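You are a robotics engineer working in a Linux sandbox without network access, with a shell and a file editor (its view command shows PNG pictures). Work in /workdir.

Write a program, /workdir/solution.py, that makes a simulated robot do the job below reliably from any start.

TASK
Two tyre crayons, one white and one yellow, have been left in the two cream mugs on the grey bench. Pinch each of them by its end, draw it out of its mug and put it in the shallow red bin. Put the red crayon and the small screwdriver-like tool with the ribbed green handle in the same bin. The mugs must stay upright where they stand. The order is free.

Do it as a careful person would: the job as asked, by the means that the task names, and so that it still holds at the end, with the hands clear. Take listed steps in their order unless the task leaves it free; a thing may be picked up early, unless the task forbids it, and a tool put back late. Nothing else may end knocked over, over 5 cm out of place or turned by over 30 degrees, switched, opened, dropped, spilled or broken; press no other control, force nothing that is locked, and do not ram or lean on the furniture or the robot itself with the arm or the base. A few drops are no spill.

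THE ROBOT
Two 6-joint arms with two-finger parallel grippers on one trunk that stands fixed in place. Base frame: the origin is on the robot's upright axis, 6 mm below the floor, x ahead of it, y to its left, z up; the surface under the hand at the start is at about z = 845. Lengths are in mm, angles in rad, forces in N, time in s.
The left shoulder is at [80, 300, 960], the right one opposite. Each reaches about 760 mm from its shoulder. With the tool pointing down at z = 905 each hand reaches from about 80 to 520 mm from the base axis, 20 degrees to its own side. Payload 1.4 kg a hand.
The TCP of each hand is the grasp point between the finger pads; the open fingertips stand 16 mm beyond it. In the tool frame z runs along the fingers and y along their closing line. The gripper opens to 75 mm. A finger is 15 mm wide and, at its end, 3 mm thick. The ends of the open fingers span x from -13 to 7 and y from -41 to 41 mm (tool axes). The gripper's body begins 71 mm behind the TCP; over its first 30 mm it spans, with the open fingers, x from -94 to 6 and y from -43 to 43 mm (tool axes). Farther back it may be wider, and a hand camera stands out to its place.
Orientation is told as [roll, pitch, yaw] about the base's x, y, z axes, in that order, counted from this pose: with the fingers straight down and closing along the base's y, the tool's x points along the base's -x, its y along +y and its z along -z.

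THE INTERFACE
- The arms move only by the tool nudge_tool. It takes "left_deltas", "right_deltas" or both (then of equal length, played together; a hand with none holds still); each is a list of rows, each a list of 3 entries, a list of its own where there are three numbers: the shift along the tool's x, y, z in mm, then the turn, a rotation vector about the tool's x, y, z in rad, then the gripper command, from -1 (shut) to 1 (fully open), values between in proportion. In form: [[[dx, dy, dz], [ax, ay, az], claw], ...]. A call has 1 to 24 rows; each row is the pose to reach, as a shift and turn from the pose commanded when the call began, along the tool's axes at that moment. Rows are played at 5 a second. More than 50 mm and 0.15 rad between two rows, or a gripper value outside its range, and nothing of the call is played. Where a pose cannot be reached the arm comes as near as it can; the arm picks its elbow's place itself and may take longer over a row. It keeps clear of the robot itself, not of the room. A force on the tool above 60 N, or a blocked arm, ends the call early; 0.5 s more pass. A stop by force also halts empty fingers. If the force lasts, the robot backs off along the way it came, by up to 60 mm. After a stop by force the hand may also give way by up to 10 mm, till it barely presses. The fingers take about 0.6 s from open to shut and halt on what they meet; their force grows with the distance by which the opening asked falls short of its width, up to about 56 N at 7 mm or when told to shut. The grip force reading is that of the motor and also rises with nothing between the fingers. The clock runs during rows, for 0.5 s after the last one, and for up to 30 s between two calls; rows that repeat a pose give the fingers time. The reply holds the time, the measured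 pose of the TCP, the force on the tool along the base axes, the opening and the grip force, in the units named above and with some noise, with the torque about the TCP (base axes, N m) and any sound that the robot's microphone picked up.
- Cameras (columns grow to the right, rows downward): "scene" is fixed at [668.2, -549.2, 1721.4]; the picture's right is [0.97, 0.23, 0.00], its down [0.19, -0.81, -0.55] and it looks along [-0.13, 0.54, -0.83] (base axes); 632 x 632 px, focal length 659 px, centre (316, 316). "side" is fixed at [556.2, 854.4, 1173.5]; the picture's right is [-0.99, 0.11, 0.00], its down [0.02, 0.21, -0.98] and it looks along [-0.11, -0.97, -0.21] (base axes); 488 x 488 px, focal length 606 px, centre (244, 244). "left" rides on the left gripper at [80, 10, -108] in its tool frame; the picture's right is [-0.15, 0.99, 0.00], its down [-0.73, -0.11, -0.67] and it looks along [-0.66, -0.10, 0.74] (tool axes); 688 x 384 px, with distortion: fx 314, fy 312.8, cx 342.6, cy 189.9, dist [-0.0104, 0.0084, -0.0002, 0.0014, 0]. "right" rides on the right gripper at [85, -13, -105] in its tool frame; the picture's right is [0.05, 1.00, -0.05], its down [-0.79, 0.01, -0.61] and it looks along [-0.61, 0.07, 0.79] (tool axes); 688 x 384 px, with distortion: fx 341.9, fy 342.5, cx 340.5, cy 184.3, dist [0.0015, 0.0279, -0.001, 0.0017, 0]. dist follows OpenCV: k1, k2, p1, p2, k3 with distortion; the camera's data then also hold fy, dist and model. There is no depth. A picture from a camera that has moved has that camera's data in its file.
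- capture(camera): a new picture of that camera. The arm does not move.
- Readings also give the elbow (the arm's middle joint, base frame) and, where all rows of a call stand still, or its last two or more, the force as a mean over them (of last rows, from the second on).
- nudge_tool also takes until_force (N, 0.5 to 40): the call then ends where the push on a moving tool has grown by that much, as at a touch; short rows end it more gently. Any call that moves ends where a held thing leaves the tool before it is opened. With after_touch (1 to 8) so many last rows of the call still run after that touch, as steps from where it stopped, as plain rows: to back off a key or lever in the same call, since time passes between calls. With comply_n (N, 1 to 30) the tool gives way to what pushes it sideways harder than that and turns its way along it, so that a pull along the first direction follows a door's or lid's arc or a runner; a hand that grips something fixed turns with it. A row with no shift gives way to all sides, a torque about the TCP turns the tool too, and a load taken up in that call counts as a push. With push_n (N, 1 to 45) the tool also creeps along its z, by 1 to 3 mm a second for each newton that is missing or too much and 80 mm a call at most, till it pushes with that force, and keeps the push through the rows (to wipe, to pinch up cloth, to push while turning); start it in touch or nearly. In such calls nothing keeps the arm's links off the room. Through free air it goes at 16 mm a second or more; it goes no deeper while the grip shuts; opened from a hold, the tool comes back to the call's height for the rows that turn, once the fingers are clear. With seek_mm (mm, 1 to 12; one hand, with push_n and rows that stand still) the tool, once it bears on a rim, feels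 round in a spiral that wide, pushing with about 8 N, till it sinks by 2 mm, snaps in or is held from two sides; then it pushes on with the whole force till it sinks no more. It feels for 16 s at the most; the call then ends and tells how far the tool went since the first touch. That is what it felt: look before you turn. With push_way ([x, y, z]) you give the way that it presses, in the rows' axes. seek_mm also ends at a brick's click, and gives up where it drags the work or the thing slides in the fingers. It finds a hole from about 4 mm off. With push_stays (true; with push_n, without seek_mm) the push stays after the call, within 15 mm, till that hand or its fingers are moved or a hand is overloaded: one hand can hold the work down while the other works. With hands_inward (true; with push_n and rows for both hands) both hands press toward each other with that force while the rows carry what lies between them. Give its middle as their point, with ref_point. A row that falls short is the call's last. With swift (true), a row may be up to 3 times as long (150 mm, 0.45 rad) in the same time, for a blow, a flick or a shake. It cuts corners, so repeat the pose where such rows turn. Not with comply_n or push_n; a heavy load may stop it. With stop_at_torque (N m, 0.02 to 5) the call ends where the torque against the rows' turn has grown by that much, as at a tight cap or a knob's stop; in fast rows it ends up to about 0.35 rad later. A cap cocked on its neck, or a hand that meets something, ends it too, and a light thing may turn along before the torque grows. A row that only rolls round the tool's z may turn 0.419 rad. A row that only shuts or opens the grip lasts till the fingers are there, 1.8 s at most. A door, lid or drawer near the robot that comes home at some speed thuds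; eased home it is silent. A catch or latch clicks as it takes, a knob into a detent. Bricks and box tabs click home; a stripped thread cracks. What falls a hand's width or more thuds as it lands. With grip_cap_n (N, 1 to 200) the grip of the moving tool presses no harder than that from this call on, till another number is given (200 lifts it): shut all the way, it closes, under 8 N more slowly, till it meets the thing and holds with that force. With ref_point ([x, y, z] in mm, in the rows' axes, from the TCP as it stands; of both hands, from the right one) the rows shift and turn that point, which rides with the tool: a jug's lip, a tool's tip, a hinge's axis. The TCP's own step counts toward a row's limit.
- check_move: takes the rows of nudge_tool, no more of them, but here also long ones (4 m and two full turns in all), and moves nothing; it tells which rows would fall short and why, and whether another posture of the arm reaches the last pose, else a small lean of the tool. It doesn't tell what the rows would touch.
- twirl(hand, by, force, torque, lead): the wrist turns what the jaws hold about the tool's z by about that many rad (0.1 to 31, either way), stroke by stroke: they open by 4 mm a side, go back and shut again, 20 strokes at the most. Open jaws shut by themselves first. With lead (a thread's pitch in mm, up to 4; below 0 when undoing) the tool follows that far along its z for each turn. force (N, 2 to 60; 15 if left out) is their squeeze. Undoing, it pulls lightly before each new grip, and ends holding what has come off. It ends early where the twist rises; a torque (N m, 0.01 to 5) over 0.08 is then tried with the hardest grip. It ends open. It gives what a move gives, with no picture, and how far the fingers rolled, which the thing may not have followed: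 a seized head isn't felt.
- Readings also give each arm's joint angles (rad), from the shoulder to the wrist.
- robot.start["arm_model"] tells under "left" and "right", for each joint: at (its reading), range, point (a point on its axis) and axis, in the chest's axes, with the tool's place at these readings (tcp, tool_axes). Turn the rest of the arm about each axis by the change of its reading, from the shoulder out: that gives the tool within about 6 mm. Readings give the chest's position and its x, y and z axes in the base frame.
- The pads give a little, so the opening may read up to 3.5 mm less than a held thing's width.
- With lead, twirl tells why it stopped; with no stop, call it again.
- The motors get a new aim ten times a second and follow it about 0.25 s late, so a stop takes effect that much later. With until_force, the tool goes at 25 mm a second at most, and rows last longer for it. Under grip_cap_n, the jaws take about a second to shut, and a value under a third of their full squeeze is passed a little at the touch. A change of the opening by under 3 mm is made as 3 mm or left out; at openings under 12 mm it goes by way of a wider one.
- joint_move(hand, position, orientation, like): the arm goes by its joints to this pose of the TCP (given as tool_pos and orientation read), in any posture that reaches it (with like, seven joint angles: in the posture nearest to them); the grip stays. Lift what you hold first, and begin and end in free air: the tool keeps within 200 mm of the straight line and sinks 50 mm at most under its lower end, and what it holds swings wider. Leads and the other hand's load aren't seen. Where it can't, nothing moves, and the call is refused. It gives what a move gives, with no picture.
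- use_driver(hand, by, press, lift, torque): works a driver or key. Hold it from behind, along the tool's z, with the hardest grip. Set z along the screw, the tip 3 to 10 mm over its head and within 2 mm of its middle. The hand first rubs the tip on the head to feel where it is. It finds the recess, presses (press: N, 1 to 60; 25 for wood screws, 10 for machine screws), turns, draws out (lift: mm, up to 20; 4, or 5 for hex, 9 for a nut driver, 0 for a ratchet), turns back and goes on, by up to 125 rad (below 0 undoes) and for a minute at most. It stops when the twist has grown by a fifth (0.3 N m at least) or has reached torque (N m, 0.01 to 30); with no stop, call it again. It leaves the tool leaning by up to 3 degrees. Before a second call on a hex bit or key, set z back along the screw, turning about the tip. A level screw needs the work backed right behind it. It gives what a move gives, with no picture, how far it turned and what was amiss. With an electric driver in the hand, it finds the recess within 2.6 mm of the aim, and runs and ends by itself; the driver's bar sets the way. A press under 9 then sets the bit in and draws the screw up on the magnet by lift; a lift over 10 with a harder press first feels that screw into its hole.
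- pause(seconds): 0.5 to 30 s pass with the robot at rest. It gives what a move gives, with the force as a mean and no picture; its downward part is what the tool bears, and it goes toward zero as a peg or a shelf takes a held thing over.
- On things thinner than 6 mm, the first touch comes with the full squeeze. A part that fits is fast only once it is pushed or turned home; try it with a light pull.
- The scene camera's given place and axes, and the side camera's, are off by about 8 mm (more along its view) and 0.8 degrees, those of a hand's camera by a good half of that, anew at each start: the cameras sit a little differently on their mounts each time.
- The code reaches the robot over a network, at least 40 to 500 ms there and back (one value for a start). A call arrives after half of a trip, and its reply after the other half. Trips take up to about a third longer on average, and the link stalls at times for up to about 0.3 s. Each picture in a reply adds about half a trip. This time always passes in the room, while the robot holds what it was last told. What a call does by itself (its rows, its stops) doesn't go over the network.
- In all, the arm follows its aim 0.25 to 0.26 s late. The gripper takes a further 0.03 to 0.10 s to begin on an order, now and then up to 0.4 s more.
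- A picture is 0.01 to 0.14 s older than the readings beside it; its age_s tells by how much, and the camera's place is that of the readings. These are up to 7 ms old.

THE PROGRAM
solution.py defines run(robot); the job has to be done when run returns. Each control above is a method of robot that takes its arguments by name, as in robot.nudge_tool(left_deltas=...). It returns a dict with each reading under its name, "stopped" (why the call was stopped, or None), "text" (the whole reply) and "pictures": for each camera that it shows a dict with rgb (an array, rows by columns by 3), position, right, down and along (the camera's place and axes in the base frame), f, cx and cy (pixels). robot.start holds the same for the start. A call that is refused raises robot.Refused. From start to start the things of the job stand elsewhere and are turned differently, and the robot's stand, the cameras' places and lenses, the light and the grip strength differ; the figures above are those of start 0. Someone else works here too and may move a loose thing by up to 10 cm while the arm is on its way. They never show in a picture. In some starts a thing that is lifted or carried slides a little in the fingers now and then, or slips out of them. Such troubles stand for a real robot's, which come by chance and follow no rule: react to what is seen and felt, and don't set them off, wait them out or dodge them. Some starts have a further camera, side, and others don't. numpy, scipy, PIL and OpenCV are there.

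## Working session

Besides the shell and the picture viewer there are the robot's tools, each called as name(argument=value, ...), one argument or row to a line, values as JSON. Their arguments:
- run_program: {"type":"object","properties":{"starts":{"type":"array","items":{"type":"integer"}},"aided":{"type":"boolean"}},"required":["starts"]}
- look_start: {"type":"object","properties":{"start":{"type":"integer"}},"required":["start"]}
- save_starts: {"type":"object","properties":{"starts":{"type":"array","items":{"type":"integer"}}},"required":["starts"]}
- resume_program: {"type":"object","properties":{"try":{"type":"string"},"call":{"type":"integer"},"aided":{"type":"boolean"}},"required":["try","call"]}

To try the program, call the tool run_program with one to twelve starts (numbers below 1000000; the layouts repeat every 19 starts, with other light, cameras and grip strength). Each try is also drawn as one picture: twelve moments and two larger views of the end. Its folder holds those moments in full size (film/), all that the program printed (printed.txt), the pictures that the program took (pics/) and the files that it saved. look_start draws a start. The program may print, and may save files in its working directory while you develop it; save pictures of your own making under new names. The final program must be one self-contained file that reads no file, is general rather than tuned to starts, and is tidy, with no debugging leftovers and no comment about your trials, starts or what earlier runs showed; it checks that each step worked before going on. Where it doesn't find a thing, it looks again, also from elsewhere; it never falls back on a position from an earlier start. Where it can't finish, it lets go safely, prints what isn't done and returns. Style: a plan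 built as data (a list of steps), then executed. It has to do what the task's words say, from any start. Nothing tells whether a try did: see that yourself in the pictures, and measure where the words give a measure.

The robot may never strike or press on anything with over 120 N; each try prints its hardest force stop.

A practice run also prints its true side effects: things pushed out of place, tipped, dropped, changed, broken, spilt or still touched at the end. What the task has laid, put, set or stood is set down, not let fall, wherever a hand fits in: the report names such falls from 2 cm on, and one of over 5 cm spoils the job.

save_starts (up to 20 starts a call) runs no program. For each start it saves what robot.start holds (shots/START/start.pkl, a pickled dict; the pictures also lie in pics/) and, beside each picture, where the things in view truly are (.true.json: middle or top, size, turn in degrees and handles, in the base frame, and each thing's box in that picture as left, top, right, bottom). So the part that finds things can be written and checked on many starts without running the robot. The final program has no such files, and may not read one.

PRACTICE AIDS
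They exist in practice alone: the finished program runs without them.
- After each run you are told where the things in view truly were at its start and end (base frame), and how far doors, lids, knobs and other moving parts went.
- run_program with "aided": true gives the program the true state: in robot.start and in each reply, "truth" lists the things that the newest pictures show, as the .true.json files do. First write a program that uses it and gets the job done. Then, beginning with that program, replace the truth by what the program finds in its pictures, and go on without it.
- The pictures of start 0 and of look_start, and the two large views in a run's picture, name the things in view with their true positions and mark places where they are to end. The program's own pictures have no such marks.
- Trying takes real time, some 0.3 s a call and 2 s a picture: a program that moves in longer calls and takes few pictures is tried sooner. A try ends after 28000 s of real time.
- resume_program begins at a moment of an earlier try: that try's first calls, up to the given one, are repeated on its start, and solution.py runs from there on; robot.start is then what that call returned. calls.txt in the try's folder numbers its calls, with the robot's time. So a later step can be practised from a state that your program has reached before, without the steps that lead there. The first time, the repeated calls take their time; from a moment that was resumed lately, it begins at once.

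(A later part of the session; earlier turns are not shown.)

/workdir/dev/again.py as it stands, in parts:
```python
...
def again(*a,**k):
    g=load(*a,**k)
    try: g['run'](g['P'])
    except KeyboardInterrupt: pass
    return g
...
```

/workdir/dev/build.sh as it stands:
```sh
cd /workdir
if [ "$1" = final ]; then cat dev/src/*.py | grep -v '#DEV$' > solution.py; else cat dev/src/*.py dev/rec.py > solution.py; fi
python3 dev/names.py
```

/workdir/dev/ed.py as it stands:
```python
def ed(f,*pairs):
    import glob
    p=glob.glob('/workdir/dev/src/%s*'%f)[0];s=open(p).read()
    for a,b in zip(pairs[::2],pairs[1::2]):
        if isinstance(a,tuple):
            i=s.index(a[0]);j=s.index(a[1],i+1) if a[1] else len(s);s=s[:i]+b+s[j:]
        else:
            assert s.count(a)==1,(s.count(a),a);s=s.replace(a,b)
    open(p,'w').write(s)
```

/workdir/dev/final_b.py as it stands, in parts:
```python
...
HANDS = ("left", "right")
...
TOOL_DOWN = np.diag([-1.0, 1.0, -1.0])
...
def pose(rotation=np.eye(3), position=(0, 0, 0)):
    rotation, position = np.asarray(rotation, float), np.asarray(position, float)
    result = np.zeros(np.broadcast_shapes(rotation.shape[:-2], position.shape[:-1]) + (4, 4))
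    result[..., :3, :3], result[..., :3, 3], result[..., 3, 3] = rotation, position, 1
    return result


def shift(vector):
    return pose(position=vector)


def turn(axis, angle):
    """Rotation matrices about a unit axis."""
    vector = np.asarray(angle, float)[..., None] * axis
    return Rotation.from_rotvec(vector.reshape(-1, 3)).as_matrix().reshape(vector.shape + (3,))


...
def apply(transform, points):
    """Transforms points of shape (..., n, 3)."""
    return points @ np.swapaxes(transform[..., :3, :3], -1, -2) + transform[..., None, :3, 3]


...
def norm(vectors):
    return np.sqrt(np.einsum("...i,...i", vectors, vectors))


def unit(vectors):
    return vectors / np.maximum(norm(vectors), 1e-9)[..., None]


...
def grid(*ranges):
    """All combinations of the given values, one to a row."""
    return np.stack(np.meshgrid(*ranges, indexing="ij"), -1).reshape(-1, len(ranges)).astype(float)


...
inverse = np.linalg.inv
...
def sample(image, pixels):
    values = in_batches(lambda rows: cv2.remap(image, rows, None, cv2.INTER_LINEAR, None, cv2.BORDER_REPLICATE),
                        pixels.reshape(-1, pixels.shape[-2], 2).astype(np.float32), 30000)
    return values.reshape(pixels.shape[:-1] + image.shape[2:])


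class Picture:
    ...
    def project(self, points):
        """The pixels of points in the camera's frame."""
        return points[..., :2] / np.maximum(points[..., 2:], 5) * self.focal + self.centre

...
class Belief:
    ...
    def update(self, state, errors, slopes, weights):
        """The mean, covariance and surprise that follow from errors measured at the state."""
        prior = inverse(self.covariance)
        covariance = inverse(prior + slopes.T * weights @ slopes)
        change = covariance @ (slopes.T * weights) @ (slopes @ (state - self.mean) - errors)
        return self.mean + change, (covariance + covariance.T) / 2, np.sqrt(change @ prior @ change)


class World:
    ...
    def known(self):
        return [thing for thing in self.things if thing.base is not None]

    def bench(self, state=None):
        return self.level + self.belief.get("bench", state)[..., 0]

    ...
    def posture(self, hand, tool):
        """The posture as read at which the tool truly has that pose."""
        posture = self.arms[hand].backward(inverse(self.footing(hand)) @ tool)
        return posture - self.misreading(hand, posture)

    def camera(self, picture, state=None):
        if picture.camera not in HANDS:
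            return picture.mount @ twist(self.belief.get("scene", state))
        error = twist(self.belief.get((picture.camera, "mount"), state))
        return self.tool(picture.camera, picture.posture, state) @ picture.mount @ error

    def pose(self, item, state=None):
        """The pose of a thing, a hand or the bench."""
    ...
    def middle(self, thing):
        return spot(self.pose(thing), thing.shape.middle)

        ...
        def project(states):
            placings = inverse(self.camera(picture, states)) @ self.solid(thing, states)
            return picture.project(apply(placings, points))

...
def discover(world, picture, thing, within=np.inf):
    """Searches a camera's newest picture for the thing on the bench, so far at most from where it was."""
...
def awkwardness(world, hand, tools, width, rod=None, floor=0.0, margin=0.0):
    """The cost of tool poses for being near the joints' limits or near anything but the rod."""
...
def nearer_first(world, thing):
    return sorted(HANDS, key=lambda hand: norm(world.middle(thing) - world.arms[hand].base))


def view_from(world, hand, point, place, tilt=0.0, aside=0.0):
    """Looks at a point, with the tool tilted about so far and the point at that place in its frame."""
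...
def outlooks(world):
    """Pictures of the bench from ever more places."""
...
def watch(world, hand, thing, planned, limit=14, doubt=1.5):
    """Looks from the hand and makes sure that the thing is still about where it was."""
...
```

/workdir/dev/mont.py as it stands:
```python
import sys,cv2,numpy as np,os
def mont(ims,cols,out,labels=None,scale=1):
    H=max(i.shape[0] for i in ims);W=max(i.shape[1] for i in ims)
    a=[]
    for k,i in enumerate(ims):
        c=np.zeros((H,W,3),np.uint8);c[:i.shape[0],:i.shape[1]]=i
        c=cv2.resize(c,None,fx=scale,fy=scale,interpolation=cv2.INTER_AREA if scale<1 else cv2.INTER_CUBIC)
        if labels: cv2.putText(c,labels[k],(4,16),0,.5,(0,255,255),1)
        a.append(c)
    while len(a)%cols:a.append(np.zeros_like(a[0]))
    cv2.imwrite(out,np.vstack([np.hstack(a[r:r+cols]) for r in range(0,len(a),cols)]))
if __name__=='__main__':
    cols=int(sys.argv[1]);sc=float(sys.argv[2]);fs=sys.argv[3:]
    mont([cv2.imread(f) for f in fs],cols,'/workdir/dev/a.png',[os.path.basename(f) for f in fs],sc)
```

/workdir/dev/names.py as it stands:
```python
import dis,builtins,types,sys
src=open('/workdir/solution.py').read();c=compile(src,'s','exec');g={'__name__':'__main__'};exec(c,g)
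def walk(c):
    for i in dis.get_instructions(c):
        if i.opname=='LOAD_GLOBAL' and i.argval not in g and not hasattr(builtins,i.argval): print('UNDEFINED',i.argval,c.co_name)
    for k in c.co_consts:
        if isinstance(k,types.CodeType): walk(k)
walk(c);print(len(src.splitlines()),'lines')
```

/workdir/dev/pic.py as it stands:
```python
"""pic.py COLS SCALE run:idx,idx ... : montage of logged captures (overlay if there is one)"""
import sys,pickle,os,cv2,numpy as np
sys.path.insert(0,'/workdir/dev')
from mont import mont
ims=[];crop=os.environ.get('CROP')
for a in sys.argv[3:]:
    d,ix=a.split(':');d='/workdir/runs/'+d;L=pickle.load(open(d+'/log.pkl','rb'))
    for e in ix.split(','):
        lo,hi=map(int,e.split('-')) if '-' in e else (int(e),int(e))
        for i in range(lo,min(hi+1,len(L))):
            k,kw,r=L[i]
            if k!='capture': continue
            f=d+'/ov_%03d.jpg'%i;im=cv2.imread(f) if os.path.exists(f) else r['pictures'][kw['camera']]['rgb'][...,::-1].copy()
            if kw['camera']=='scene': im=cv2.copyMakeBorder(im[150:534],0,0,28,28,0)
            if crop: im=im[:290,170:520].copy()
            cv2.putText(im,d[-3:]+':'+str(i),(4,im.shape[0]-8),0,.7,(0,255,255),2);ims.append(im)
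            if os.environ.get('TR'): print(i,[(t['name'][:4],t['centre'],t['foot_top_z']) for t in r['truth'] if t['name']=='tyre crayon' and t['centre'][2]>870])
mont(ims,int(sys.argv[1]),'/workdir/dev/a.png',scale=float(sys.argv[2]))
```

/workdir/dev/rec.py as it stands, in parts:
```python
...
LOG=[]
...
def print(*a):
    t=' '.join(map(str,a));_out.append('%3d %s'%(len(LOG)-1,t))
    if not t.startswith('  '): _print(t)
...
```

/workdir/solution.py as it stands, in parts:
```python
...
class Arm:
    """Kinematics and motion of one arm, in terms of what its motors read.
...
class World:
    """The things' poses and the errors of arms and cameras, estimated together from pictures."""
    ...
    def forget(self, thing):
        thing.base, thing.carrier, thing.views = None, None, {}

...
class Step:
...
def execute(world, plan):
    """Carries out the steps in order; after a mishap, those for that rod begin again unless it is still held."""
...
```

run_program(
  starts=[1017,1018,1019,1020,1021,1022,1023,1024,1025,1026],
)

```text
start 1017: the program ran to its end; ended at 791 s after 443 calls; force stops 0; side effects: none; picture: runs/041_start1017/film.png
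truly, at the start (base frame, mm): tyre crayon middle [307.0, 481.0, 843.0], turned -111.0 degrees; parts bin middle [364.0, 163.0, 859.0], turned -48.0 degrees; tyre crayon middle [463.0, 413.0, 897.0], turned -178.0 degrees; valve core driver middle [366.0, -134.0, 845.0], turned -52.0 degrees; tyre crayon middle [573.0, 66.0, 898.0], turned -22.0 degrees; mug middle [478.0, 394.0, 882.0], turned -79.0 degrees; mug middle [551.0, 50.0, 882.0], turned -108.0 degrees; funnel middle [512.0, -412.0, 897.0], turned 144.0 degrees; brake disc middle [489.0, 702.0, 857.0], turned -28.0 degrees; motor oil bottle middle [662.0, -437.0, 946.0], turned 47.0 degrees; shop rag middle [536.0, -582.0, 836.0], its own corners [[663.0, -622.0, 835.0], [662.0, -620.0, 837.0], [425.0, -647.0, 837.0], [424.0, -649.0, 835.0]], 51% lying open; lid middle [662.0, -437.0, 1050.0], turned 47.0 degrees; oil can middle [757.0, -303.0, 927.0], turned -68.0 degrees; oil filter middle [715.0, -82.0, 881.0], turned -137.0 degrees
truly, at the end (base frame, mm): tyre crayon middle [326.0, 554.0, 842.0], turned -111.0 degrees; parts bin middle [364.0, 163.0, 859.0], turned -48.0 degrees; tyre crayon middle [332.0, 147.0, 845.0], turned -55.0 degrees; valve core driver middle [365.0, 159.0, 847.0], turned 129.0 degrees; tyre crayon middle [379.0, 185.0, 845.0], turned -43.0 degrees; mug middle [478.0, 394.0, 882.0], turned -79.0 degrees; mug middle [551.0, 50.0, 882.0], turned -108.0 degrees; funnel middle [512.0, -412.0, 897.0], turned 144.0 degrees; oil filter middle [625.0, 296.0, 881.0], turned -81.0 degrees; lid middle [662.0, -437.0, 1050.0], turned 47.0 degrees; oil filter middle [633.0, 188.0, 881.0], turned -34.0 degrees; motor oil bottle middle [662.0, -437.0, 946.0], turned 47.0 degrees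; shop rag middle [536.0, -582.0, 836.0], its own corners [[663.0, -622.0, 835.0], [662.0, -620.0, 837.0], [425.0, -647.0, 837.0], [424.0, -649.0, 835.0]], 51% lying open; oil filter middle [656.0, 453.0, 881.0], turned -101.0 degrees
grasp: the red crayon has moved
locate: the red crayon was not found
locate: the red crayon was not found
locate: the red crayon was not found
locate: the red crayon was not found
locate: the red crayon was not found
locate: the red crayon was not found
locate: the red crayon was not found
locate: the red crayon was not found
Not done: the red crayon is not in the bin.

start 1018: the program ran to its end; ended at 335 s after 199 calls; force stops 0; side effects: none; picture: runs/041_start1018/film.png
truly, at the start (base frame, mm): tyre crayon middle [534.0, 339.0, 840.0], turned -163.0 degrees; parts bin middle [437.0, -8.0, 856.0], turned -175.0 degrees; tyre crayon middle [503.0, 217.0, 891.0], turned 84.0 degrees; valve core driver middle [409.0, -327.0, 843.0], turned 60.0 degrees; tyre crayon middle [466.0, -145.0, 891.0], turned -48.0 degrees; mug middle [491.0, 221.0, 879.0], turned 148.0 degrees; mug middle [458.0, -156.0, 879.0], turned -112.0 degrees; funnel middle [401.0, -481.0, 894.0], turned 83.0 degrees; brake disc middle [613.0, 537.0, 855.0], turned -35.0 degrees; oil filter middle [696.0, -209.0, 878.0], turned -56.0 degrees; oil filter middle [656.0, -67.0, 878.0], turned -38.0 degrees; motor oil bottle middle [656.0, -562.0, 943.0], turned 68.0 degrees; lid middle [656.0, -562.0, 1047.0], turned 68.0 degrees; oil can middle [750.0, -473.0, 925.0], turned -74.0 degrees; shop rag middle [445.0, -721.0, 833.0], its own corners [[563.0, -783.0, 833.0], [563.0, -780.0, 834.0], [324.0, -766.0, 834.0], [323.0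, -768.0, 833.0]], 51% lying open; oil filter middle [649.0, 253.0, 878.0], turned -45.0 degrees
truly, at the end (base frame, mm): tyre crayon middle [448.0, -35.0, 842.0], turned -164.0 degrees; parts bin middle [437.0, -8.0, 856.0], turned -175.0 degrees; tyre crayon middle [421.0, -17.0, 842.0], turned 26.0 degrees; valve core driver middle [431.0, 10.0, 845.0], turned 20.0 degrees; tyre crayon middle [425.0, 34.0, 842.0], turned 5.0 degrees; mug middle [491.0, 221.0, 879.0], turned 148.0 degrees; mug middle [458.0, -157.0, 879.0], turned -112.0 degrees; funnel middle [401.0, -481.0, 894.0], turned 83.0 degrees; oil filter middle [649.0, 253.0, 878.0], turned -45.0 degrees

start 1019: the program ran to its end; ended at 521 s after 269 calls; force stops 0; side effects: none; picture: runs/041_start1019/film.png
truly, at the start (base frame, mm): tyre crayon middle [486.0, 258.0, 855.0], turned 136.0 degrees; parts bin middle [635.0, -70.0, 870.0], turned 149.0 degrees; tyre crayon middle [649.0, 202.0, 911.0], turned 174.0 degrees; valve core driver middle [406.0, -235.0, 858.0], turned -104.0 degrees; tyre crayon middle [673.0, -258.0, 910.0], turned -82.0 degrees; mug middle [666.0, 180.0, 894.0], turned -80.0 degrees; mug middle [653.0, -250.0, 894.0], turned -153.0 degrees; funnel middle [537.0, -562.0, 909.0], turned 99.0 degrees; brake disc middle [684.0, 470.0, 870.0], turned -57.0 degrees; oil filter middle [789.0, -318.0, 893.0], turned -111.0 degrees; oil filter middle [776.0, 157.0, 893.0], turned -117.0 degrees
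truly, at the end (base frame, mm): tyre crayon middle [653.0, -50.0, 857.0], turned 132.0 degrees; parts bin middle [648.0, -67.0, 870.0], turned 149.0 degrees; tyre crayon middle [655.0, -88.0, 857.0], turned 122.0 degrees; valve core driver middle [667.0, -35.0, 860.0], turned 143.0 degrees; tyre crayon middle [624.0, -70.0, 857.0], turned 122.0 degrees; mug middle [666.0, 180.0, 894.0], turned -80.0 degrees; mug middle [653.0, -250.0, 894.0], turned -153.0 degrees; funnel middle [537.0, -562.0, 909.0], turned 99.0 degrees

start 1020: the program ran to its end; ended at 341 s after 226 calls; force stops 0; side effects: none; picture: runs/041_start1020/film.png
truly, at the start (base frame, mm): tyre crayon middle [596.0, 317.0, 855.0], turned 79.0 degrees; parts bin middle [599.0, -30.0, 870.0], turned 104.0 degrees; tyre crayon middle [446.0, 224.0, 910.0], turned 171.0 degrees; valve core driver middle [459.0, -260.0, 857.0], turned -63.0 degrees; tyre crayon middle [475.0, -29.0, 911.0], turned 168.0 degrees; mug middle [452.0, 209.0, 894.0], turned -124.0 degrees; mug middle [454.0, -31.0, 894.0], turned 178.0 degrees; funnel middle [439.0, -454.0, 909.0], turned 72.0 degrees; motor oil bottle middle [677.0, -453.0, 958.0], turned 127.0 degrees; lid middle [677.0, -453.0, 1062.0], turned 127.0 degrees; brake disc middle [587.0, 548.0, 869.0], turned -106.0 degrees; shop rag middle [508.0, -672.0, 848.0], its own corners [[629.0, -727.0, 847.0], [628.0, -724.0, 849.0], [390.0, -722.0, 849.0], [388.0, -725.0, 847.0]], 51% lying open; oil filter middle [769.0, -187.0, 893.0], turned -69.0 degrees; oil can middle [804.0, -401.0, 939.0], turned -81.0 degrees
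truly, at the end (base frame, mm): tyre crayon middle [607.0, -26.0, 862.0], turned -97.0 degrees; parts bin middle [607.0, -32.0, 870.0], turned 101.0 degrees; tyre crayon middle [590.0, -36.0, 857.0], turned 79.0 degrees; valve core driver middle [628.0, -29.0, 859.0], turned 99.0 degrees; tyre crayon middle [645.0, -19.0, 857.0], turned -79.0 degrees; mug middle [452.0, 209.0, 894.0], turned -124.0 degrees; mug middle [454.0, -31.0, 894.0], turned 178.0 degrees; funnel middle [439.0, -454.0, 909.0], turned 72.0 degrees; lid middle [677.0, -453.0, 1062.0], turned 127.0 degrees; motor oil bottle middle [677.0, -453.0, 958.0], turned 127.0 degrees; brake disc middle [587.0, 548.0, 869.0], turned -106.0 degrees

start 1021: the program ran to its end; ended at 817 s after 397 calls; force stops 0; side effects: none; picture: runs/041_start1021/film.png
truly, at the start (base frame, mm): tyre crayon middle [596.0, 336.0, 857.0], turned 102.0 degrees; parts bin middle [591.0, -17.0, 873.0], turned 128.0 degrees; tyre crayon middle [571.0, 173.0, 912.0], turned -7.0 degrees; valve core driver middle [438.0, -251.0, 860.0], turned 169.0 degrees; tyre crayon middle [689.0, -234.0, 912.0], turned -96.0 degrees; mug middle [559.0, 190.0, 896.0], turned 82.0 degrees; mug middle [668.0, -220.0, 896.0], turned -174.0 degrees; funnel middle [544.0, -534.0, 911.0], turned 58.0 degrees; motor oil bottle middle [704.0, -507.0, 960.0], turned 143.0 degrees; brake disc middle [638.0, 596.0, 872.0], turned -49.0 degrees; lid middle [704.0, -507.0, 1064.0], turned 143.0 degrees; oil filter middle [831.0, -216.0, 895.0], turned -100.0 degrees
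truly, at the end (base frame, mm): tyre crayon middle [558.0, -33.0, 859.0], turned -58.0 degrees; parts bin middle [591.0, -16.0, 873.0], turned 128.0 degrees; tyre crayon middle [606.0, -31.0, 859.0], turned 83.0 degrees; valve core driver middle [621.0, 10.0, 875.0], turned 126.0 degrees; tyre crayon middle [590.0, -10.0, 869.0], turned -68.0 degrees; mug middle [559.0, 190.0, 896.0], turned 82.0 degrees; mug middle [680.0, -205.0, 896.0], turned -170.0 degrees; funnel middle [544.0, -534.0, 911.0], turned 58.0 degrees
stand_up: the right arm was stopped: stopped in row 1 (right hand): the held thing left the tool; the commanded pose is now the measured one
stand_up: the right arm was stopped: stopped in row 2 (right hand): the held thing left the tool; the commanded pose is now the measured one
stand_up: the right arm was stopped: stopped in row 2 (right hand): the held thing left the tool; the commanded pose is now the measured one
stand_up: the right arm cannot reach that far

start 1022: the program ran to its end; ended at 464 s after 213 calls; force stops 0; side effects: none; picture: runs/041_start1022/film.png
truly, at the start (base frame, mm): tyre crayon middle [433.0, 325.0, 843.0], turned 132.0 degrees; parts bin middle [445.0, 4.0, 859.0], turned 172.0 degrees; tyre crayon middle [454.0, 176.0, 894.0], turned -108.0 degrees; valve core driver middle [454.0, -327.0, 846.0], turned -144.0 degrees; tyre crayon middle [582.0, -151.0, 899.0], turned -34.0 degrees; mug middle [471.0, 170.0, 882.0], turned -35.0 degrees; mug middle [606.0, -155.0, 882.0], turned -60.0 degrees; funnel middle [380.0, -460.0, 897.0], turned 58.0 degrees; brake disc middle [636.0, 441.0, 858.0], turned -59.0 degrees; oil can middle [696.0, -404.0, 928.0], turned -142.0 degrees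; oil filter middle [785.0, -258.0, 881.0], turned -119.0 degrees; oil filter middle [752.0, 129.0, 881.0], turned -63.0 degrees; oil filter middle [771.0, -137.0, 881.0], turned -104.0 degrees; motor oil bottle middle [618.0, -645.0, 946.0], turned 99.0 degrees; shop rag middle [404.0, -739.0, 836.0], its own corners [[518.0, -808.0, 836.0], [518.0, -806.0, 837.0], [280.0, -777.0, 837.0], [279.0, -779.0, 836.0]], 51% lying open; lid middle [618.0, -645.0, 1050.0], turned 99.0 degrees
truly, at the end (base frame, mm): tyre crayon middle [434.0, 3.0, 845.0], turned 14.0 degrees; parts bin middle [445.0, 4.0, 859.0], turned 172.0 degrees; tyre crayon middle [449.0, 24.0, 845.0], turned 14.0 degrees; valve core driver middle [450.0, -15.0, 848.0], turned -170.0 degrees; tyre crayon middle [454.0, -36.0, 845.0], turned 176.0 degrees; mug middle [471.0, 169.0, 882.0], turned -35.0 degrees; mug middle [606.0, -155.0, 882.0], turned -60.0 degrees; funnel middle [380.0, -460.0, 897.0], turned 58.0 degrees; brake disc middle [636.0, 441.0, 858.0], turned -59.0 degrees; oil can middle [696.0, -404.0, 928.0], turned -142.0 degrees

start 1023: the program ran to its end; ended at 474 s after 253 calls; force stops 0; side effects: none; picture: runs/041_start1023/film.png
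truly, at the start (base frame, mm): tyre crayon middle [544.0, 360.0, 838.0], turned 6.0 degrees; parts bin middle [442.0, 81.0, 854.0], turned -119.0 degrees; tyre crayon middle [520.0, 248.0, 889.0], turned 82.0 degrees; valve core driver middle [515.0, -230.0, 841.0], turned -118.0 degrees; tyre crayon middle [384.0, -166.0, 889.0], turned 31.0 degrees; mug middle [503.0, 247.0, 877.0], turned 168.0 degrees; mug middle [390.0, -181.0, 877.0], turned -51.0 degrees; funnel middle [484.0, -376.0, 892.0], turned 79.0 degrees; motor oil bottle middle [586.0, -525.0, 941.0], turned 36.0 degrees; oil filter middle [694.0, -186.0, 876.0], turned -100.0 degrees; lid middle [586.0, -525.0, 1045.0], turned 36.0 degrees; shop rag middle [484.0, -645.0, 831.0], its own corners [[603.0, -707.0, 831.0], [602.0, -704.0, 833.0], [364.0, -690.0, 833.0], [362.0, -692.0, 831.0]], 51% lying open; brake disc middle [656.0, 648.0, 853.0], turned -105.0 degrees
truly, at the end (base frame, mm): tyre crayon middle [451.0, 71.0, 840.0], turned -116.0 degrees; parts bin middle [443.0, 81.0, 854.0], turned -119.0 degrees; tyre crayon middle [420.0, 108.0, 840.0], turned -124.0 degrees; valve core driver middle [430.0, 88.0, 843.0], turned -124.0 degrees; tyre crayon middle [468.0, 63.0, 840.0], turned 66.0 degrees; mug middle [503.0, 247.0, 877.0], turned 168.0 degrees; mug middle [390.0, -182.0, 877.0], turned -51.0 degrees; funnel middle [484.0, -376.0, 892.0], turned 79.0 degrees; lid middle [586.0, -525.0, 1045.0], turned 36.0 degrees; motor oil bottle middle [586.0, -525.0, 941.0], turned 36.0 degrees

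start 1024: the program ran to its end; ended at 402 s after 255 calls; force stops 0; side effects: none; picture: runs/041_start1024/film.png
truly, at the start (base frame, mm): tyre crayon middle [378.0, 289.0, 855.0], turned -31.0 degrees; parts bin middle [495.0, 54.0, 871.0], turned -169.0 degrees; tyre crayon middle [554.0, 243.0, 910.0], turned -124.0 degrees; valve core driver middle [550.0, -237.0, 858.0], turned 111.0 degrees; tyre crayon middle [578.0, -72.0, 911.0], turned 70.0 degrees; mug middle [569.0, 242.0, 894.0], turned -60.0 degrees; mug middle [593.0, -89.0, 894.0], turned -6.0 degrees; funnel middle [477.0, -470.0, 909.0], turned 95.0 degrees; brake disc middle [498.0, 520.0, 870.0], turned -137.0 degrees; oil filter middle [789.0, -178.0, 893.0], turned -90.0 degrees; oil filter middle [777.0, 141.0, 893.0], turned -119.0 degrees; oil filter middle [814.0, 280.0, 893.0], turned -41.0 degrees; motor oil bottle middle [713.0, -574.0, 958.0], turned 107.0 degrees; oil filter middle [761.0, -43.0, 893.0], turned -38.0 degrees
truly, at the end (base frame, mm): tyre crayon middle [484.0, 71.0, 857.0], turned 14.0 degrees; parts bin middle [495.0, 54.0, 871.0], turned -169.0 degrees; tyre crayon middle [484.0, 38.0, 857.0], turned 31.0 degrees; valve core driver middle [497.0, 94.0, 860.0], turned 11.0 degrees; tyre crayon middle [517.0, 16.0, 857.0], turned -169.0 degrees; mug middle [569.0, 242.0, 894.0], turned -60.0 degrees; mug middle [593.0, -89.0, 894.0], turned -6.0 degrees; funnel middle [477.0, -470.0, 909.0], turned 95.0 degrees; brake disc middle [498.0, 520.0, 870.0], turned -137.0 degrees

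start 1025: the program ran to its end; ended at 343 s after 219 calls; force stops 0; side effects: none; picture: runs/041_start1025/film.png
truly, at the start (base frame, mm): tyre crayon middle [492.0, 324.0, 843.0], turned -24.0 degrees; parts bin middle [493.0, 19.0, 859.0], turned 31.0 degrees; tyre crayon middle [470.0, 171.0, 898.0], turned 7.0 degrees; valve core driver middle [537.0, -263.0, 845.0], turned -51.0 degrees; tyre crayon middle [693.0, -73.0, 899.0], turned 86.0 degrees; mug middle [444.0, 188.0, 882.0], turned 126.0 degrees; mug middle [705.0, -58.0, 882.0], turned 26.0 degrees; funnel middle [618.0, -442.0, 897.0], turned 112.0 degrees; brake disc middle [641.0, 540.0, 857.0], turned -73.0 degrees; oil filter middle [811.0, -183.0, 881.0], turned -77.0 degrees; motor oil bottle middle [788.0, -507.0, 946.0], turned 71.0 degrees
truly, at the end (base frame, mm): tyre crayon middle [500.0, 15.0, 845.0], turned -141.0 degrees; parts bin middle [493.0, 19.0, 859.0], turned 31.0 degrees; tyre crayon middle [480.0, 61.0, 845.0], turned -149.0 degrees; valve core driver middle [474.0, 31.0, 847.0], turned 42.0 degrees; tyre crayon middle [504.0, -6.0, 845.0], turned 36.0 degrees; mug middle [444.0, 188.0, 882.0], turned 126.0 degrees; mug middle [705.0, -58.0, 882.0], turned 26.0 degrees; funnel middle [618.0, -442.0, 897.0], turned 112.0 degrees

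start 1026: the program ran to its end; ended at 323 s after 190 calls; force stops 0; side effects: none; picture: runs/041_start1026/film.png
truly, at the start (base frame, mm): tyre crayon middle [516.0, 230.0, 854.0], turned -119.0 degrees; parts bin middle [660.0, 54.0, 870.0], turned -5.0 degrees; tyre crayon middle [595.0, 193.0, 910.0], turned 79.0 degrees; valve core driver middle [716.0, -286.0, 856.0], turned -143.0 degrees; tyre crayon middle [695.0, -90.0, 910.0], turned -169.0 degrees; mug middle [612.0, 189.0, 893.0], turned 10.0 degrees; mug middle [677.0, -110.0, 893.0], turned -160.0 degrees; funnel middle [407.0, -516.0, 908.0], turned 63.0 degrees; brake disc middle [542.0, 530.0, 868.0], turned -106.0 degrees; motor oil bottle middle [657.0, -576.0, 957.0], turned 102.0 degrees; oil filter middle [786.0, 210.0, 892.0], turned -91.0 degrees; lid middle [657.0, -576.0, 1061.0], turned 102.0 degrees
truly, at the end (base frame, mm): tyre crayon middle [672.0, 77.0, 857.0], turned 175.0 degrees; parts bin middle [660.0, 54.0, 870.0], turned -5.0 degrees; tyre crayon middle [681.0, 32.0, 856.0], turned -154.0 degrees; valve core driver middle [647.0, 97.0, 859.0], turned 175.0 degrees; tyre crayon middle [631.0, 49.0, 865.0], turned -49.0 degrees; mug middle [612.0, 189.0, 893.0], turned 10.0 degrees; mug middle [677.0, -110.0, 893.0], turned -160.0 degrees; funnel middle [407.0, -516.0, 908.0], turned 63.0 degrees; brake disc middle [542.0, 530.0, 868.0], turned -106.0 degrees
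```

```bash
cd /workdir && python3 - <<'EOF'
import glob,cv2,sys
sys.path.insert(0,'dev')
from mont import mont
F=sorted(glob.glob('runs/041_start1017/pics/*.png'),key=lambda f:int(f.split('/')[-1].split('_')[0]))
names=[f.split('/')[-1][:-4] for f in F]
print(' '.join(names[-112:-88]))
k=next(i for i in range(len(F)-115,len(F)) if [n.split('_')[1] for n in names[i:i+5]]==['left','scene','left','left','left'])
ims=[]
for f in F[k:k+5]+[F[k+7]]:
    im=cv2.imread(f)
    if 'scene' in f: im=cv2.copyMakeBorder(im[:384],0,0,28,28,0)
    ims.append(im)
mont(ims,3,'dev/a.png',names[k:k+5]+[names[k+7]],scale=.6)
EOF
```

```text
220_scene 222_left 224_left 226_scene 228_right 230_right 232_right 243_right 246_right 249_right 260_scene 262_left 264_scene 266_left 269_scene 271_left 273_left 275_left 278_right 280_right 283_right 285_scene 287_left 289_left
```

View /workdir/dev/a.png

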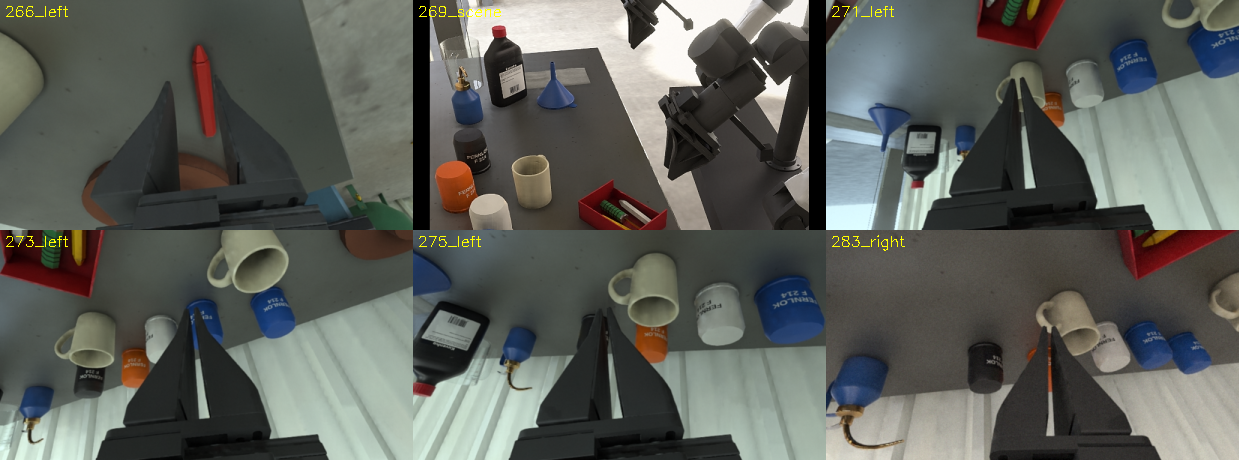

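```bash
cd /workdir/dev && cat > cover.py <<'EOF'
"""which places on the bench the hands' search views cover"""
import sys,again,numpy as np
g=again.again('040_start238',None,37,'/tmp/ag_c');globals().update({k:v for k,v in g.items() if k not in('print','__name__')})
w=W
pics={h:[p for p in list(w.bin.views)+list(w.mugs[0].views) if p.camera==h][0] for h in HANDS}
xs,ys=np.arange(780,250,-40),np.arange(620,-621,-40)
def cover(hand,posture):
    p=pics[hand];p.posture=posture;C=inverse(w.camera(p));cells=grid(xs,ys,[w.bench()+8]);ok=[]
    for yaw in np.arange(4)*np.pi/4:
        pts=apply(C,cells[:,None]+np.linspace(-57,57,12)[:,None]*(turn(Z,yaw)@X))
        ok.append(((sample(p.unhidden,p.project(pts))>0)&(pts[...,2]>30)).mean(1)>.7)
    ray=w.camera(p)[:3,3]-cells
    return (np.all(ok,0)&(unit(ray)[:,2]>.4)&(norm(ray)<650)).reshape(len(xs),len(ys))
def show(n):
    for x,row in zip(xs,n): print(x,''.join('.123456789'[min(v,9)] for v in row))
def view(hand,point,place,tilt=0,aside=0):
    heading=turn(Z,np.arctan2(*(point-w.arms[hand].base)[1::-1])+aside);tilts=np.arange(0,1.5,.05)
    tools=pose(heading@turn(Y,-tilts)@TOOL_DOWN,point)@inverse(shift(place));a=awkwardness(w,hand,tools,40,margin=15);b=np.argmin(a+10*abs(tilts-tilt))
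    if hand=='left': print(point[:2],'tilt %.2f awk %.0f'%(tilts[b],a[b]),tools[b][:3,3].round(),w.posture(hand,tools[b]).round(2))
    return w.posture(hand,tools[b])
base=sum(cover(h,q).astype(int) for h in HANDS for q in w.arms[h].outlooks)
more=sum(cover(h,view(h,np.array([x,s*y,w.bench()]),eval(sys.argv[2]))).astype(int) for h,s in zip(HANDS,(1,-1)) for x,y in eval(sys.argv[1]))
for x,a,b in zip(xs,base,base+more): print(x,*(''.join('.123456789'[min(v,9)] for v in r)+'  ' for r in (a,b)))
EOF
python3 cover.py "((330,100),(330,300),(330,520),(560,500))" "(-55,0,220)"
```

```text
[330. 100.] tilt 0.25 awk 0 [ 243.  164. 1035.] [-0.69 -0.21  1.79  1.31 -0.02  0.  ]
[330. 300.] tilt 0.20 awk 2 [ 232.  300. 1040.] [-0.06 -0.39  1.89  1.44 -0.02 -0.  ]
[330. 520.] tilt 0.25 awk 0 [ 246.  452. 1035.] [ 0.67 -0.21  1.79  1.3  -0.02  0.04]
[560. 500.] tilt 0.30 awk 0 [ 451.  456. 1029.] [ 0.36  0.46  1.06  1.32 -0.02  0.04]
780 .11111111111111.111122122211111.   .11112222222211.111233233321111.  
740 11111122333223211223333433221111   11123344545444212334556765432112  
700 11111123233333322223333442221111   21224345456544443334556774543112  
660 11111123233433234233333442211111   22334345456644445344456774533232  
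620 11111133224443334553333433211111   33334455457554566664456765543333  
580 .1111233334445444665333433311111   23444555566557777976446766644333  
540 ..11122333455655556553333321111.   22344555555679878896645566544332  
500 ....1222334456655566543332221...   12234443455589977899655564454222  
460 .....1122244555544434432221.....   .1122334345688876776654454322112  
420 .......11323444444333321........   ..122223354567666766654322222111  
380 .........11123443333221.........   1.122222124455665676552112222112  
340 .........111112233311111........   11122222233444566764433311222222  
300 ........1111111121111111........   11122112333344446444333321122221  
260 ........11111111..11111.........   111....123333444234332211....111  
```

```bash
cd /workdir/dev && python3 - <<'EOF'
from ed import ed
ed('70',('def seek(world, thing):','def watch('),'''def search_views(world, thing):
    """The same, with the place where the thing was early on, and the bench's near edge and ends last."""
    pictures, place = outlooks(world), (-55, 0, 220)
    yield next(pictures)
    for aside in (-0.3, 0.3) if thing in world.known() else ():
        yield view_from(world, nearer_first(world, thing)[0], world.middle(thing), place, 0, aside)
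    yield from pictures
    for hand, side in zip(HANDS, (1, -1)):
        for x, y in ((330, 100), (330, 300), (330, 520), (560, 500)):
            yield view_from(world, hand, np.array([x, side * y, world.bench()]), place)


def seek(world, thing):
    """Looks round until the thing is seen on the bench; tells whether it was."""
    return any(picture in thing.views or discover(world, picture, thing) for picture in search_views(world, thing))


''')
EOF
cd ..; sh dev/build.sh; for r in 041_start1021 036_start1006; do awk '{printf "%s", ($4=="capture"?"c":$4=="joint_move"?"J":$4=="pause"?"P":".")} NR%50==0{printf "|"}' runs/$r/calls.txt; echo; done; grep -l "cannot reach that far" runs/*/printed.txt; for f in $(grep -l "cannot reach that far" runs/*/notes.txt); do grep -B4 "cannot reach" $f | cut -c1-130; done | tail -12
```

```text
1780 lines
..J..J..c.c.c..c.c.cc.c.c.c..c.c.c.c.c.c.c.c.c....|c...c..c..c.c.c.c....c.c.c.c.c.c.c.....cc...c.c.c.|......cc.c.c.c.c.c..c..c.....c...J...c.c.c.c..c.c.|.c....c...c..J....c.c.c.c..c.c...c....c..c.J....c.|c.c.c.cc.c...c.c.c.......c.c.cc.cc....c.c.c.c.c.c.|.c......c......c.......cc.cc.cc.cc....c.c.c.c.c.c.|.c....c.....c...c.c......c.......cc.c.c.c...c.c.c.|....cc..c.c..c.......c.c...c................ccc
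..J..J..c.c.c..c.c.cc.c.c.c..c.c.c.c.c.c.c.c.c...c|.c.....c.....c.c.c.c...c.c.c.c.c.c.c.....c.....c..|.......c.c...c.............c.c.c.c.c.c.c.c.c..c...|.c.c...c.c.c........cc.c.c.c...c.c..c......cc.c.c.|.c....c.c......c.....c.c.c..c.cc
runs/014_start19/printed.txt
runs/017_start38/printed.txt
runs/036_start1006/printed.txt
runs/041_start1021/printed.txt
 79    watch right mug {'right m': 0.62, 'green t': 1.0} [-0.6  2.  -0.1]
 79 stand_up: the right arm cannot reach that far
271    pinch green tool right cost 23 cover 9 tilt 50 bank -6 [44.38  0.1   0.71 14.72  0.    0.  ]
273    watch green tool {'right m': 0.65, 'green t': 0.9} [ 0.4 -0.1  0. ]
275    watch green tool {'green t': 0.61, 'right m': 0.57} [1.9 1.1 0. ]
278    settle 3 [ 9.2  6.8 -4. ] [-0.7 -0.6  1.6] [  4.   4.   6. -10.  -3.   3.]
278 grasp: the right arm cannot reach that far
281    pinch green tool right cost 25 cover 9 tilt 50 bank -6 [46.79  0.11  0.71 15.    0.    0.  ]
283    watch green tool {'right m': 0.66, 'green t': 0.87} [-0.6  1.   0. ]
285    watch green tool {'green t': 0.67, 'right m': 0.65} [0.9 2.7 0. ]
288    settle 3 [8.6 6.5 0.5] [-1.7 -0.   0.8] [5. 3. 1. 2. 0. 3.]
288 grasp: the right arm cannot reach that far
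```

```bash
cd /workdir && cat > dev/t9.py <<'EOF'

def trial(world):
    red, green = world.rods["red crayon"], world.rods["green tool"]
    out = []
    views = itertools.chain(itertools.islice(search_views(world, green), 3), search_views(world, red))
    for k, picture in enumerate(views):
        s = picture.camera[0] + str(len(LOG) - 1)
        for rod in world.rods.values():
            was, before = dict(vars(rod)), (world.belief.mean.copy(), world.belief.covariance.copy())
            old = world.middle(rod) if rod.base is not None else None
            world.forget(rod)
            if discover(world, picture, rod):
                s += rod.name[0].upper() if old is not None and norm(world.middle(rod) - old) < 30 else "[FALSE %s %s]" % (rod.name, world.middle(rod).round())
            vars(rod).update(was)
            world.belief.mean, world.belief.covariance = before
        out.append(s)
    print(*out)

def make_plan(world):
    return [Step(get_ready), Step(find_fingers), Step(survey), Step(trial), Step(park)]

def run(robot):
    world = World(robot, {hand: Arm(robot, hand) for hand in HANDS})
    execute(world, make_plan(world))
EOF
cat dev/src/*.py dev/t9.py dev/rec.py > solution.py
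```

```text
(no output)
```

run_program(
  starts=[1017,241,243,244,247,256],
  aided=true,
)

```text
start 1017: the program ran to its end; ended at 163 s after 78 calls; force stops 0; side effects: none; picture: runs/042_start1017/film.png
truly, at the start (base frame, mm): tyre crayon middle [307.0, 481.0, 843.0], turned -111.0 degrees; parts bin middle [364.0, 163.0, 859.0], turned -48.0 degrees; tyre crayon middle [463.0, 413.0, 897.0], turned -178.0 degrees; valve core driver middle [366.0, -134.0, 845.0], turned -52.0 degrees; tyre crayon middle [573.0, 66.0, 898.0], turned -22.0 degrees; mug middle [478.0, 394.0, 882.0], turned -79.0 degrees; mug middle [551.0, 50.0, 882.0], turned -108.0 degrees; funnel middle [512.0, -412.0, 897.0], turned 144.0 degrees; brake disc middle [489.0, 702.0, 857.0], turned -28.0 degrees; motor oil bottle middle [662.0, -437.0, 946.0], turned 47.0 degrees; shop rag middle [536.0, -582.0, 836.0], its own corners [[663.0, -622.0, 835.0], [662.0, -620.0, 837.0], [425.0, -647.0, 837.0], [424.0, -649.0, 835.0]], 51% lying open; lid middle [662.0, -437.0, 1050.0], turned 47.0 degrees; oil can middle [757.0, -303.0, 927.0], turned -68.0 degrees; oil filter middle [715.0, -82.0, 881.0], turned -137.0 degrees
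truly, at the end (base frame, mm): tyre crayon middle [307.0, 481.0, 843.0], turned -111.0 degrees; parts bin middle [364.0, 163.0, 859.0], turned -48.0 degrees; tyre crayon middle [463.0, 413.0, 897.0], turned -178.0 degrees; valve core driver middle [366.0, -134.0, 845.0], turned -52.0 degrees; tyre crayon middle [573.0, 66.0, 898.0], turned -22.0 degrees; mug middle [478.0, 394.0, 882.0], turned -79.0 degrees; mug middle [551.0, 50.0, 882.0], turned -108.0 degrees; funnel middle [512.0, -412.0, 897.0], turned 144.0 degrees; oil filter middle [625.0, 296.0, 881.0], turned -81.0 degrees; lid middle [662.0, -437.0, 1050.0], turned 47.0 degrees; oil filter middle [633.0, 188.0, 881.0], turned -34.0 degrees; motor oil bottle middle [662.0, -437.0, 946.0], turned 47.0 degrees; shop rag middle [536.0, -582.0, 836.0], its own corners [[663.0, -622.0, 835.0], [662.0, -620.0, 837.0], [425.0, -647.0, 837.0], [424.0, -649.0, 835.0]], 51% lying open; oil filter middle [656.0, 453.0, 881.0], turned -101.0 degrees
s36GR r38G r40G[FALSE red crayon [224. 119. 840.]] s42GR l44R l46R l48G l50 l52 r55G r57G r59 l62 l64R l66R l68 r71GR r73G r75 r77

start 241: the program ran to its end; ended at 182 s after 78 calls; force stops 0; side effects: none; picture: runs/042_start241/film.png
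truly, at the start (base frame, mm): tyre crayon middle [596.0, 317.0, 855.0], turned 79.0 degrees; parts bin middle [599.0, -30.0, 870.0], turned 104.0 degrees; tyre crayon middle [452.0, 225.0, 908.0], turned 157.0 degrees; valve core driver middle [459.0, -260.0, 857.0], turned -63.0 degrees; tyre crayon middle [471.0, -48.0, 910.0], turned -108.0 degrees; mug middle [452.0, 209.0, 894.0], turned -124.0 degrees; mug middle [454.0, -31.0, 894.0], turned 178.0 degrees; funnel middle [439.0, -454.0, 909.0], turned 72.0 degrees; motor oil bottle middle [677.0, -453.0, 958.0], turned 127.0 degrees; lid middle [677.0, -453.0, 1062.0], turned 127.0 degrees; brake disc middle [587.0, 548.0, 869.0], turned -106.0 degrees; shop rag middle [508.0, -672.0, 848.0], its own corners [[629.0, -727.0, 847.0], [628.0, -724.0, 849.0], [390.0, -722.0, 849.0], [388.0, -725.0, 847.0]], 51% lying open; oil filter middle [769.0, -187.0, 893.0], turned -69.0 degrees
truly, at the end (base frame, mm): tyre crayon middle [596.0, 317.0, 855.0], turned 79.0 degrees; parts bin middle [599.0, -30.0, 870.0], turned 104.0 degrees; tyre crayon middle [452.0, 225.0, 908.0], turned 157.0 degrees; valve core driver middle [459.0, -260.0, 857.0], turned -63.0 degrees; tyre crayon middle [471.0, -48.0, 910.0], turned -108.0 degrees; mug middle [452.0, 209.0, 894.0], turned -124.0 degrees; mug middle [454.0, -31.0, 894.0], turned 178.0 degrees; funnel middle [439.0, -454.0, 909.0], turned 72.0 degrees; lid middle [677.0, -453.0, 1062.0], turned 127.0 degrees; motor oil bottle middle [677.0, -453.0, 958.0], turned 127.0 degrees; brake disc middle [587.0, 548.0, 869.0], turned -106.0 degrees
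s36GR r38G r40GR s42GR l44R l46R l48GR l50R l52G r55GR r57GR r59GR l62R l64R l66R l68R r71G r73R r75G r77

start 243: the program ran to its end; ended at 169 s after 78 calls; force stops 0; side effects: none; picture: runs/042_start243/film.png
truly, at the start (base frame, mm): tyre crayon middle [433.0, 325.0, 843.0], turned 132.0 degrees; parts bin middle [445.0, 4.0, 859.0], turned 172.0 degrees; tyre crayon middle [458.0, 166.0, 898.0], turned -102.0 degrees; valve core driver middle [454.0, -327.0, 846.0], turned -144.0 degrees; tyre crayon middle [609.0, -131.0, 899.0], turned 34.0 degrees; mug middle [471.0, 170.0, 882.0], turned -35.0 degrees; mug middle [606.0, -155.0, 882.0], turned -60.0 degrees; funnel middle [380.0, -460.0, 897.0], turned 58.0 degrees; brake disc middle [636.0, 441.0, 858.0], turned -59.0 degrees; oil can middle [696.0, -404.0, 928.0], turned -142.0 degrees; oil filter middle [785.0, -258.0, 881.0], turned -119.0 degrees; oil filter middle [752.0, 129.0, 881.0], turned -63.0 degrees; oil filter middle [771.0, -137.0, 881.0], turned -104.0 degrees; motor oil bottle middle [618.0, -645.0, 946.0], turned 99.0 degrees; shop rag middle [404.0, -739.0, 836.0], its own corners [[518.0, -808.0, 836.0], [518.0, -806.0, 837.0], [280.0, -777.0, 837.0], [279.0, -779.0, 836.0]], 51% lying open; lid middle [618.0, -645.0, 1050.0], turned 99.0 degrees
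truly, at the end (base frame, mm): tyre crayon middle [433.0, 325.0, 843.0], turned 132.0 degrees; parts bin middle [445.0, 4.0, 859.0], turned 172.0 degrees; tyre crayon middle [458.0, 166.0, 898.0], turned -102.0 degrees; valve core driver middle [454.0, -327.0, 846.0], turned -144.0 degrees; tyre crayon middle [609.0, -131.0, 899.0], turned 34.0 degrees; mug middle [471.0, 170.0, 882.0], turned -35.0 degrees; mug middle [606.0, -155.0, 882.0], turned -60.0 degrees; funnel middle [380.0, -460.0, 897.0], turned 58.0 degrees; brake disc middle [636.0, 441.0, 858.0], turned -59.0 degrees; oil can middle [696.0, -404.0, 928.0], turned -142.0 degrees
s36GR r38G r40G s42GR l44R l46R l48R l50R l52G r55GR r57G r59 l62R l64R l66R l68 r71G r73G r75G r77

start 244: the program ran to its end; ended at 154 s after 78 calls; force stops 0; side effects: none; picture: runs/042_start244/film.png
truly, at the start (base frame, mm): tyre crayon middle [544.0, 360.0, 838.0], turned 6.0 degrees; parts bin middle [442.0, 81.0, 854.0], turned -119.0 degrees; tyre crayon middle [516.0, 247.0, 889.0], turned 96.0 degrees; valve core driver middle [515.0, -230.0, 841.0], turned -118.0 degrees; tyre crayon middle [390.0, -155.0, 894.0], turned 29.0 degrees; mug middle [503.0, 247.0, 877.0], turned 168.0 degrees; mug middle [390.0, -181.0, 877.0], turned -51.0 degrees; funnel middle [484.0, -376.0, 892.0], turned 79.0 degrees; motor oil bottle middle [586.0, -525.0, 941.0], turned 36.0 degrees; oil filter middle [694.0, -186.0, 876.0], turned -100.0 degrees; lid middle [586.0, -525.0, 1045.0], turned 36.0 degrees; shop rag middle [484.0, -645.0, 831.0], its own corners [[603.0, -707.0, 831.0], [602.0, -704.0, 833.0], [364.0, -690.0, 833.0], [362.0, -692.0, 831.0]], 51% lying open; brake disc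 middle [656.0, 648.0, 853.0], turned -105.0 degrees
truly, at the end (base frame, mm): tyre crayon middle [544.0, 360.0, 838.0], turned 6.0 degrees; parts bin middle [442.0, 81.0, 854.0], turned -119.0 degrees; tyre crayon middle [516.0, 247.0, 889.0], turned 96.0 degrees; valve core driver middle [515.0, -230.0, 841.0], turned -118.0 degrees; tyre crayon middle [390.0, -155.0, 894.0], turned 29.0 degrees; mug middle [503.0, 247.0, 877.0], turned 168.0 degrees; mug middle [390.0, -181.0, 877.0], turned -51.0 degrees; funnel middle [484.0, -376.0, 892.0], turned 79.0 degrees; lid middle [586.0, -525.0, 1045.0], turned 36.0 degrees; motor oil bottle middle [586.0, -525.0, 941.0], turned 36.0 degrees
s36GR r38G r40G s42GR l44R l46R l48GR l50GR l52G r55G r57G r59G l62 l64G l66R l68R r71G r73 r75 r77

start 247: the program ran to its end; ended at 166 s after 78 calls; force stops 0; side effects: none; picture: runs/042_start247/film.png
truly, at the start (base frame, mm): tyre crayon middle [516.0, 230.0, 854.0], turned -119.0 degrees; parts bin middle [660.0, 54.0, 870.0], turned -5.0 degrees; tyre crayon middle [593.0, 198.0, 910.0], turned 96.0 degrees; valve core driver middle [716.0, -286.0, 856.0], turned -143.0 degrees; tyre crayon middle [697.0, -108.0, 905.0], turned -66.0 degrees; mug middle [612.0, 189.0, 893.0], turned 10.0 degrees; mug middle [677.0, -110.0, 893.0], turned -160.0 degrees; funnel middle [407.0, -516.0, 908.0], turned 63.0 degrees; brake disc middle [542.0, 530.0, 868.0], turned -106.0 degrees; motor oil bottle middle [657.0, -576.0, 957.0], turned 102.0 degrees; oil filter middle [786.0, 210.0, 892.0], turned -91.0 degrees; lid middle [657.0, -576.0, 1061.0], turned 102.0 degrees
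truly, at the end (base frame, mm): tyre crayon middle [516.0, 230.0, 854.0], turned -119.0 degrees; parts bin middle [660.0, 54.0, 870.0], turned -5.0 degrees; tyre crayon middle [593.0, 198.0, 910.0], turned 96.0 degrees; valve core driver middle [716.0, -286.0, 856.0], turned -143.0 degrees; tyre crayon middle [697.0, -108.0, 905.0], turned -66.0 degrees; mug middle [612.0, 189.0, 893.0], turned 10.0 degrees; mug middle [677.0, -110.0, 893.0], turned -160.0 degrees; funnel middle [407.0, -516.0, 908.0], turned 63.0 degrees; brake disc middle [542.0, 530.0, 868.0], turned -106.0 degrees
s36GR r38G r40G s42GR l44R l46R l48R l50R l52GR r55GR r57GR r59GR l62R l64GR l66R l68R r71G r73GR r75G r77G

start 256: the program ran to its end; ended at 159 s after 78 calls; force stops 0; side effects: none; picture: runs/042_start256/film.png
truly, at the start (base frame, mm): tyre crayon middle [365.0, 442.0, 844.0], turned 72.0 degrees; parts bin middle [450.0, 96.0, 860.0], turned 44.0 degrees; tyre crayon middle [471.0, 313.0, 898.0], turned -34.0 degrees; valve core driver middle [460.0, -185.0, 846.0], turned -74.0 degrees; tyre crayon middle [342.0, -88.0, 894.0], turned -55.0 degrees; mug middle [468.0, 341.0, 883.0], turned 74.0 degrees; mug middle [333.0, -98.0, 883.0], turned -120.0 degrees; funnel middle [427.0, -474.0, 898.0], turned 88.0 degrees; oil filter middle [618.0, 300.0, 882.0], turned -39.0 degrees; oil filter middle [677.0, -151.0, 882.0], turned -46.0 degrees; motor oil bottle middle [616.0, -542.0, 947.0], turned 57.0 degrees; oil filter middle [618.0, -48.0, 882.0], turned -112.0 degrees; lid middle [616.0, -542.0, 1051.0], turned 57.0 degrees; shop rag middle [422.0, -668.0, 837.0], its own corners [[537.0, -735.0, 836.0], [537.0, -732.0, 838.0], [299.0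, -707.0, 838.0], [298.0, -709.0, 836.0]], 51% lying open; oil filter middle [664.0, 207.0, 882.0], turned -79.0 degrees; brake disc middle [632.0, 532.0, 858.0], turned -118.0 degrees
truly, at the end (base frame, mm): tyre crayon middle [365.0, 442.0, 844.0], turned 72.0 degrees; parts bin middle [450.0, 96.0, 860.0], turned 44.0 degrees; tyre crayon middle [471.0, 313.0, 898.0], turned -34.0 degrees; valve core driver middle [460.0, -185.0, 846.0], turned -74.0 degrees; tyre crayon middle [342.0, -88.0, 894.0], turned -55.0 degrees; mug middle [468.0, 341.0, 883.0], turned 74.0 degrees; mug middle [333.0, -98.0, 883.0], turned -120.0 degrees; funnel middle [427.0, -474.0, 898.0], turned 88.0 degrees; oil filter middle [618.0, 300.0, 882.0], turned -39.0 degrees; lid middle [616.0, -542.0, 1051.0], turned 57.0 degrees; motor oil bottle middle [616.0, -542.0, 947.0], turned 57.0 degrees; oil filter middle [664.0, 207.0, 882.0], turned -79.0 degrees
s36GR r38G r40GR s42GR l44R l46R l48G l50 l52 r55GR r57G r59 l62 l64[FALSE green tool [219.  56. 847.]]R l66R l68 r71GR r73 r75 r77
```

```bash
cd /workdir && sh dev/build.sh final && python3 dev/pic.py 3 0.6 042_start1017:40,44,66 042_start256:64,62,73
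```

```text
1720 lines
```

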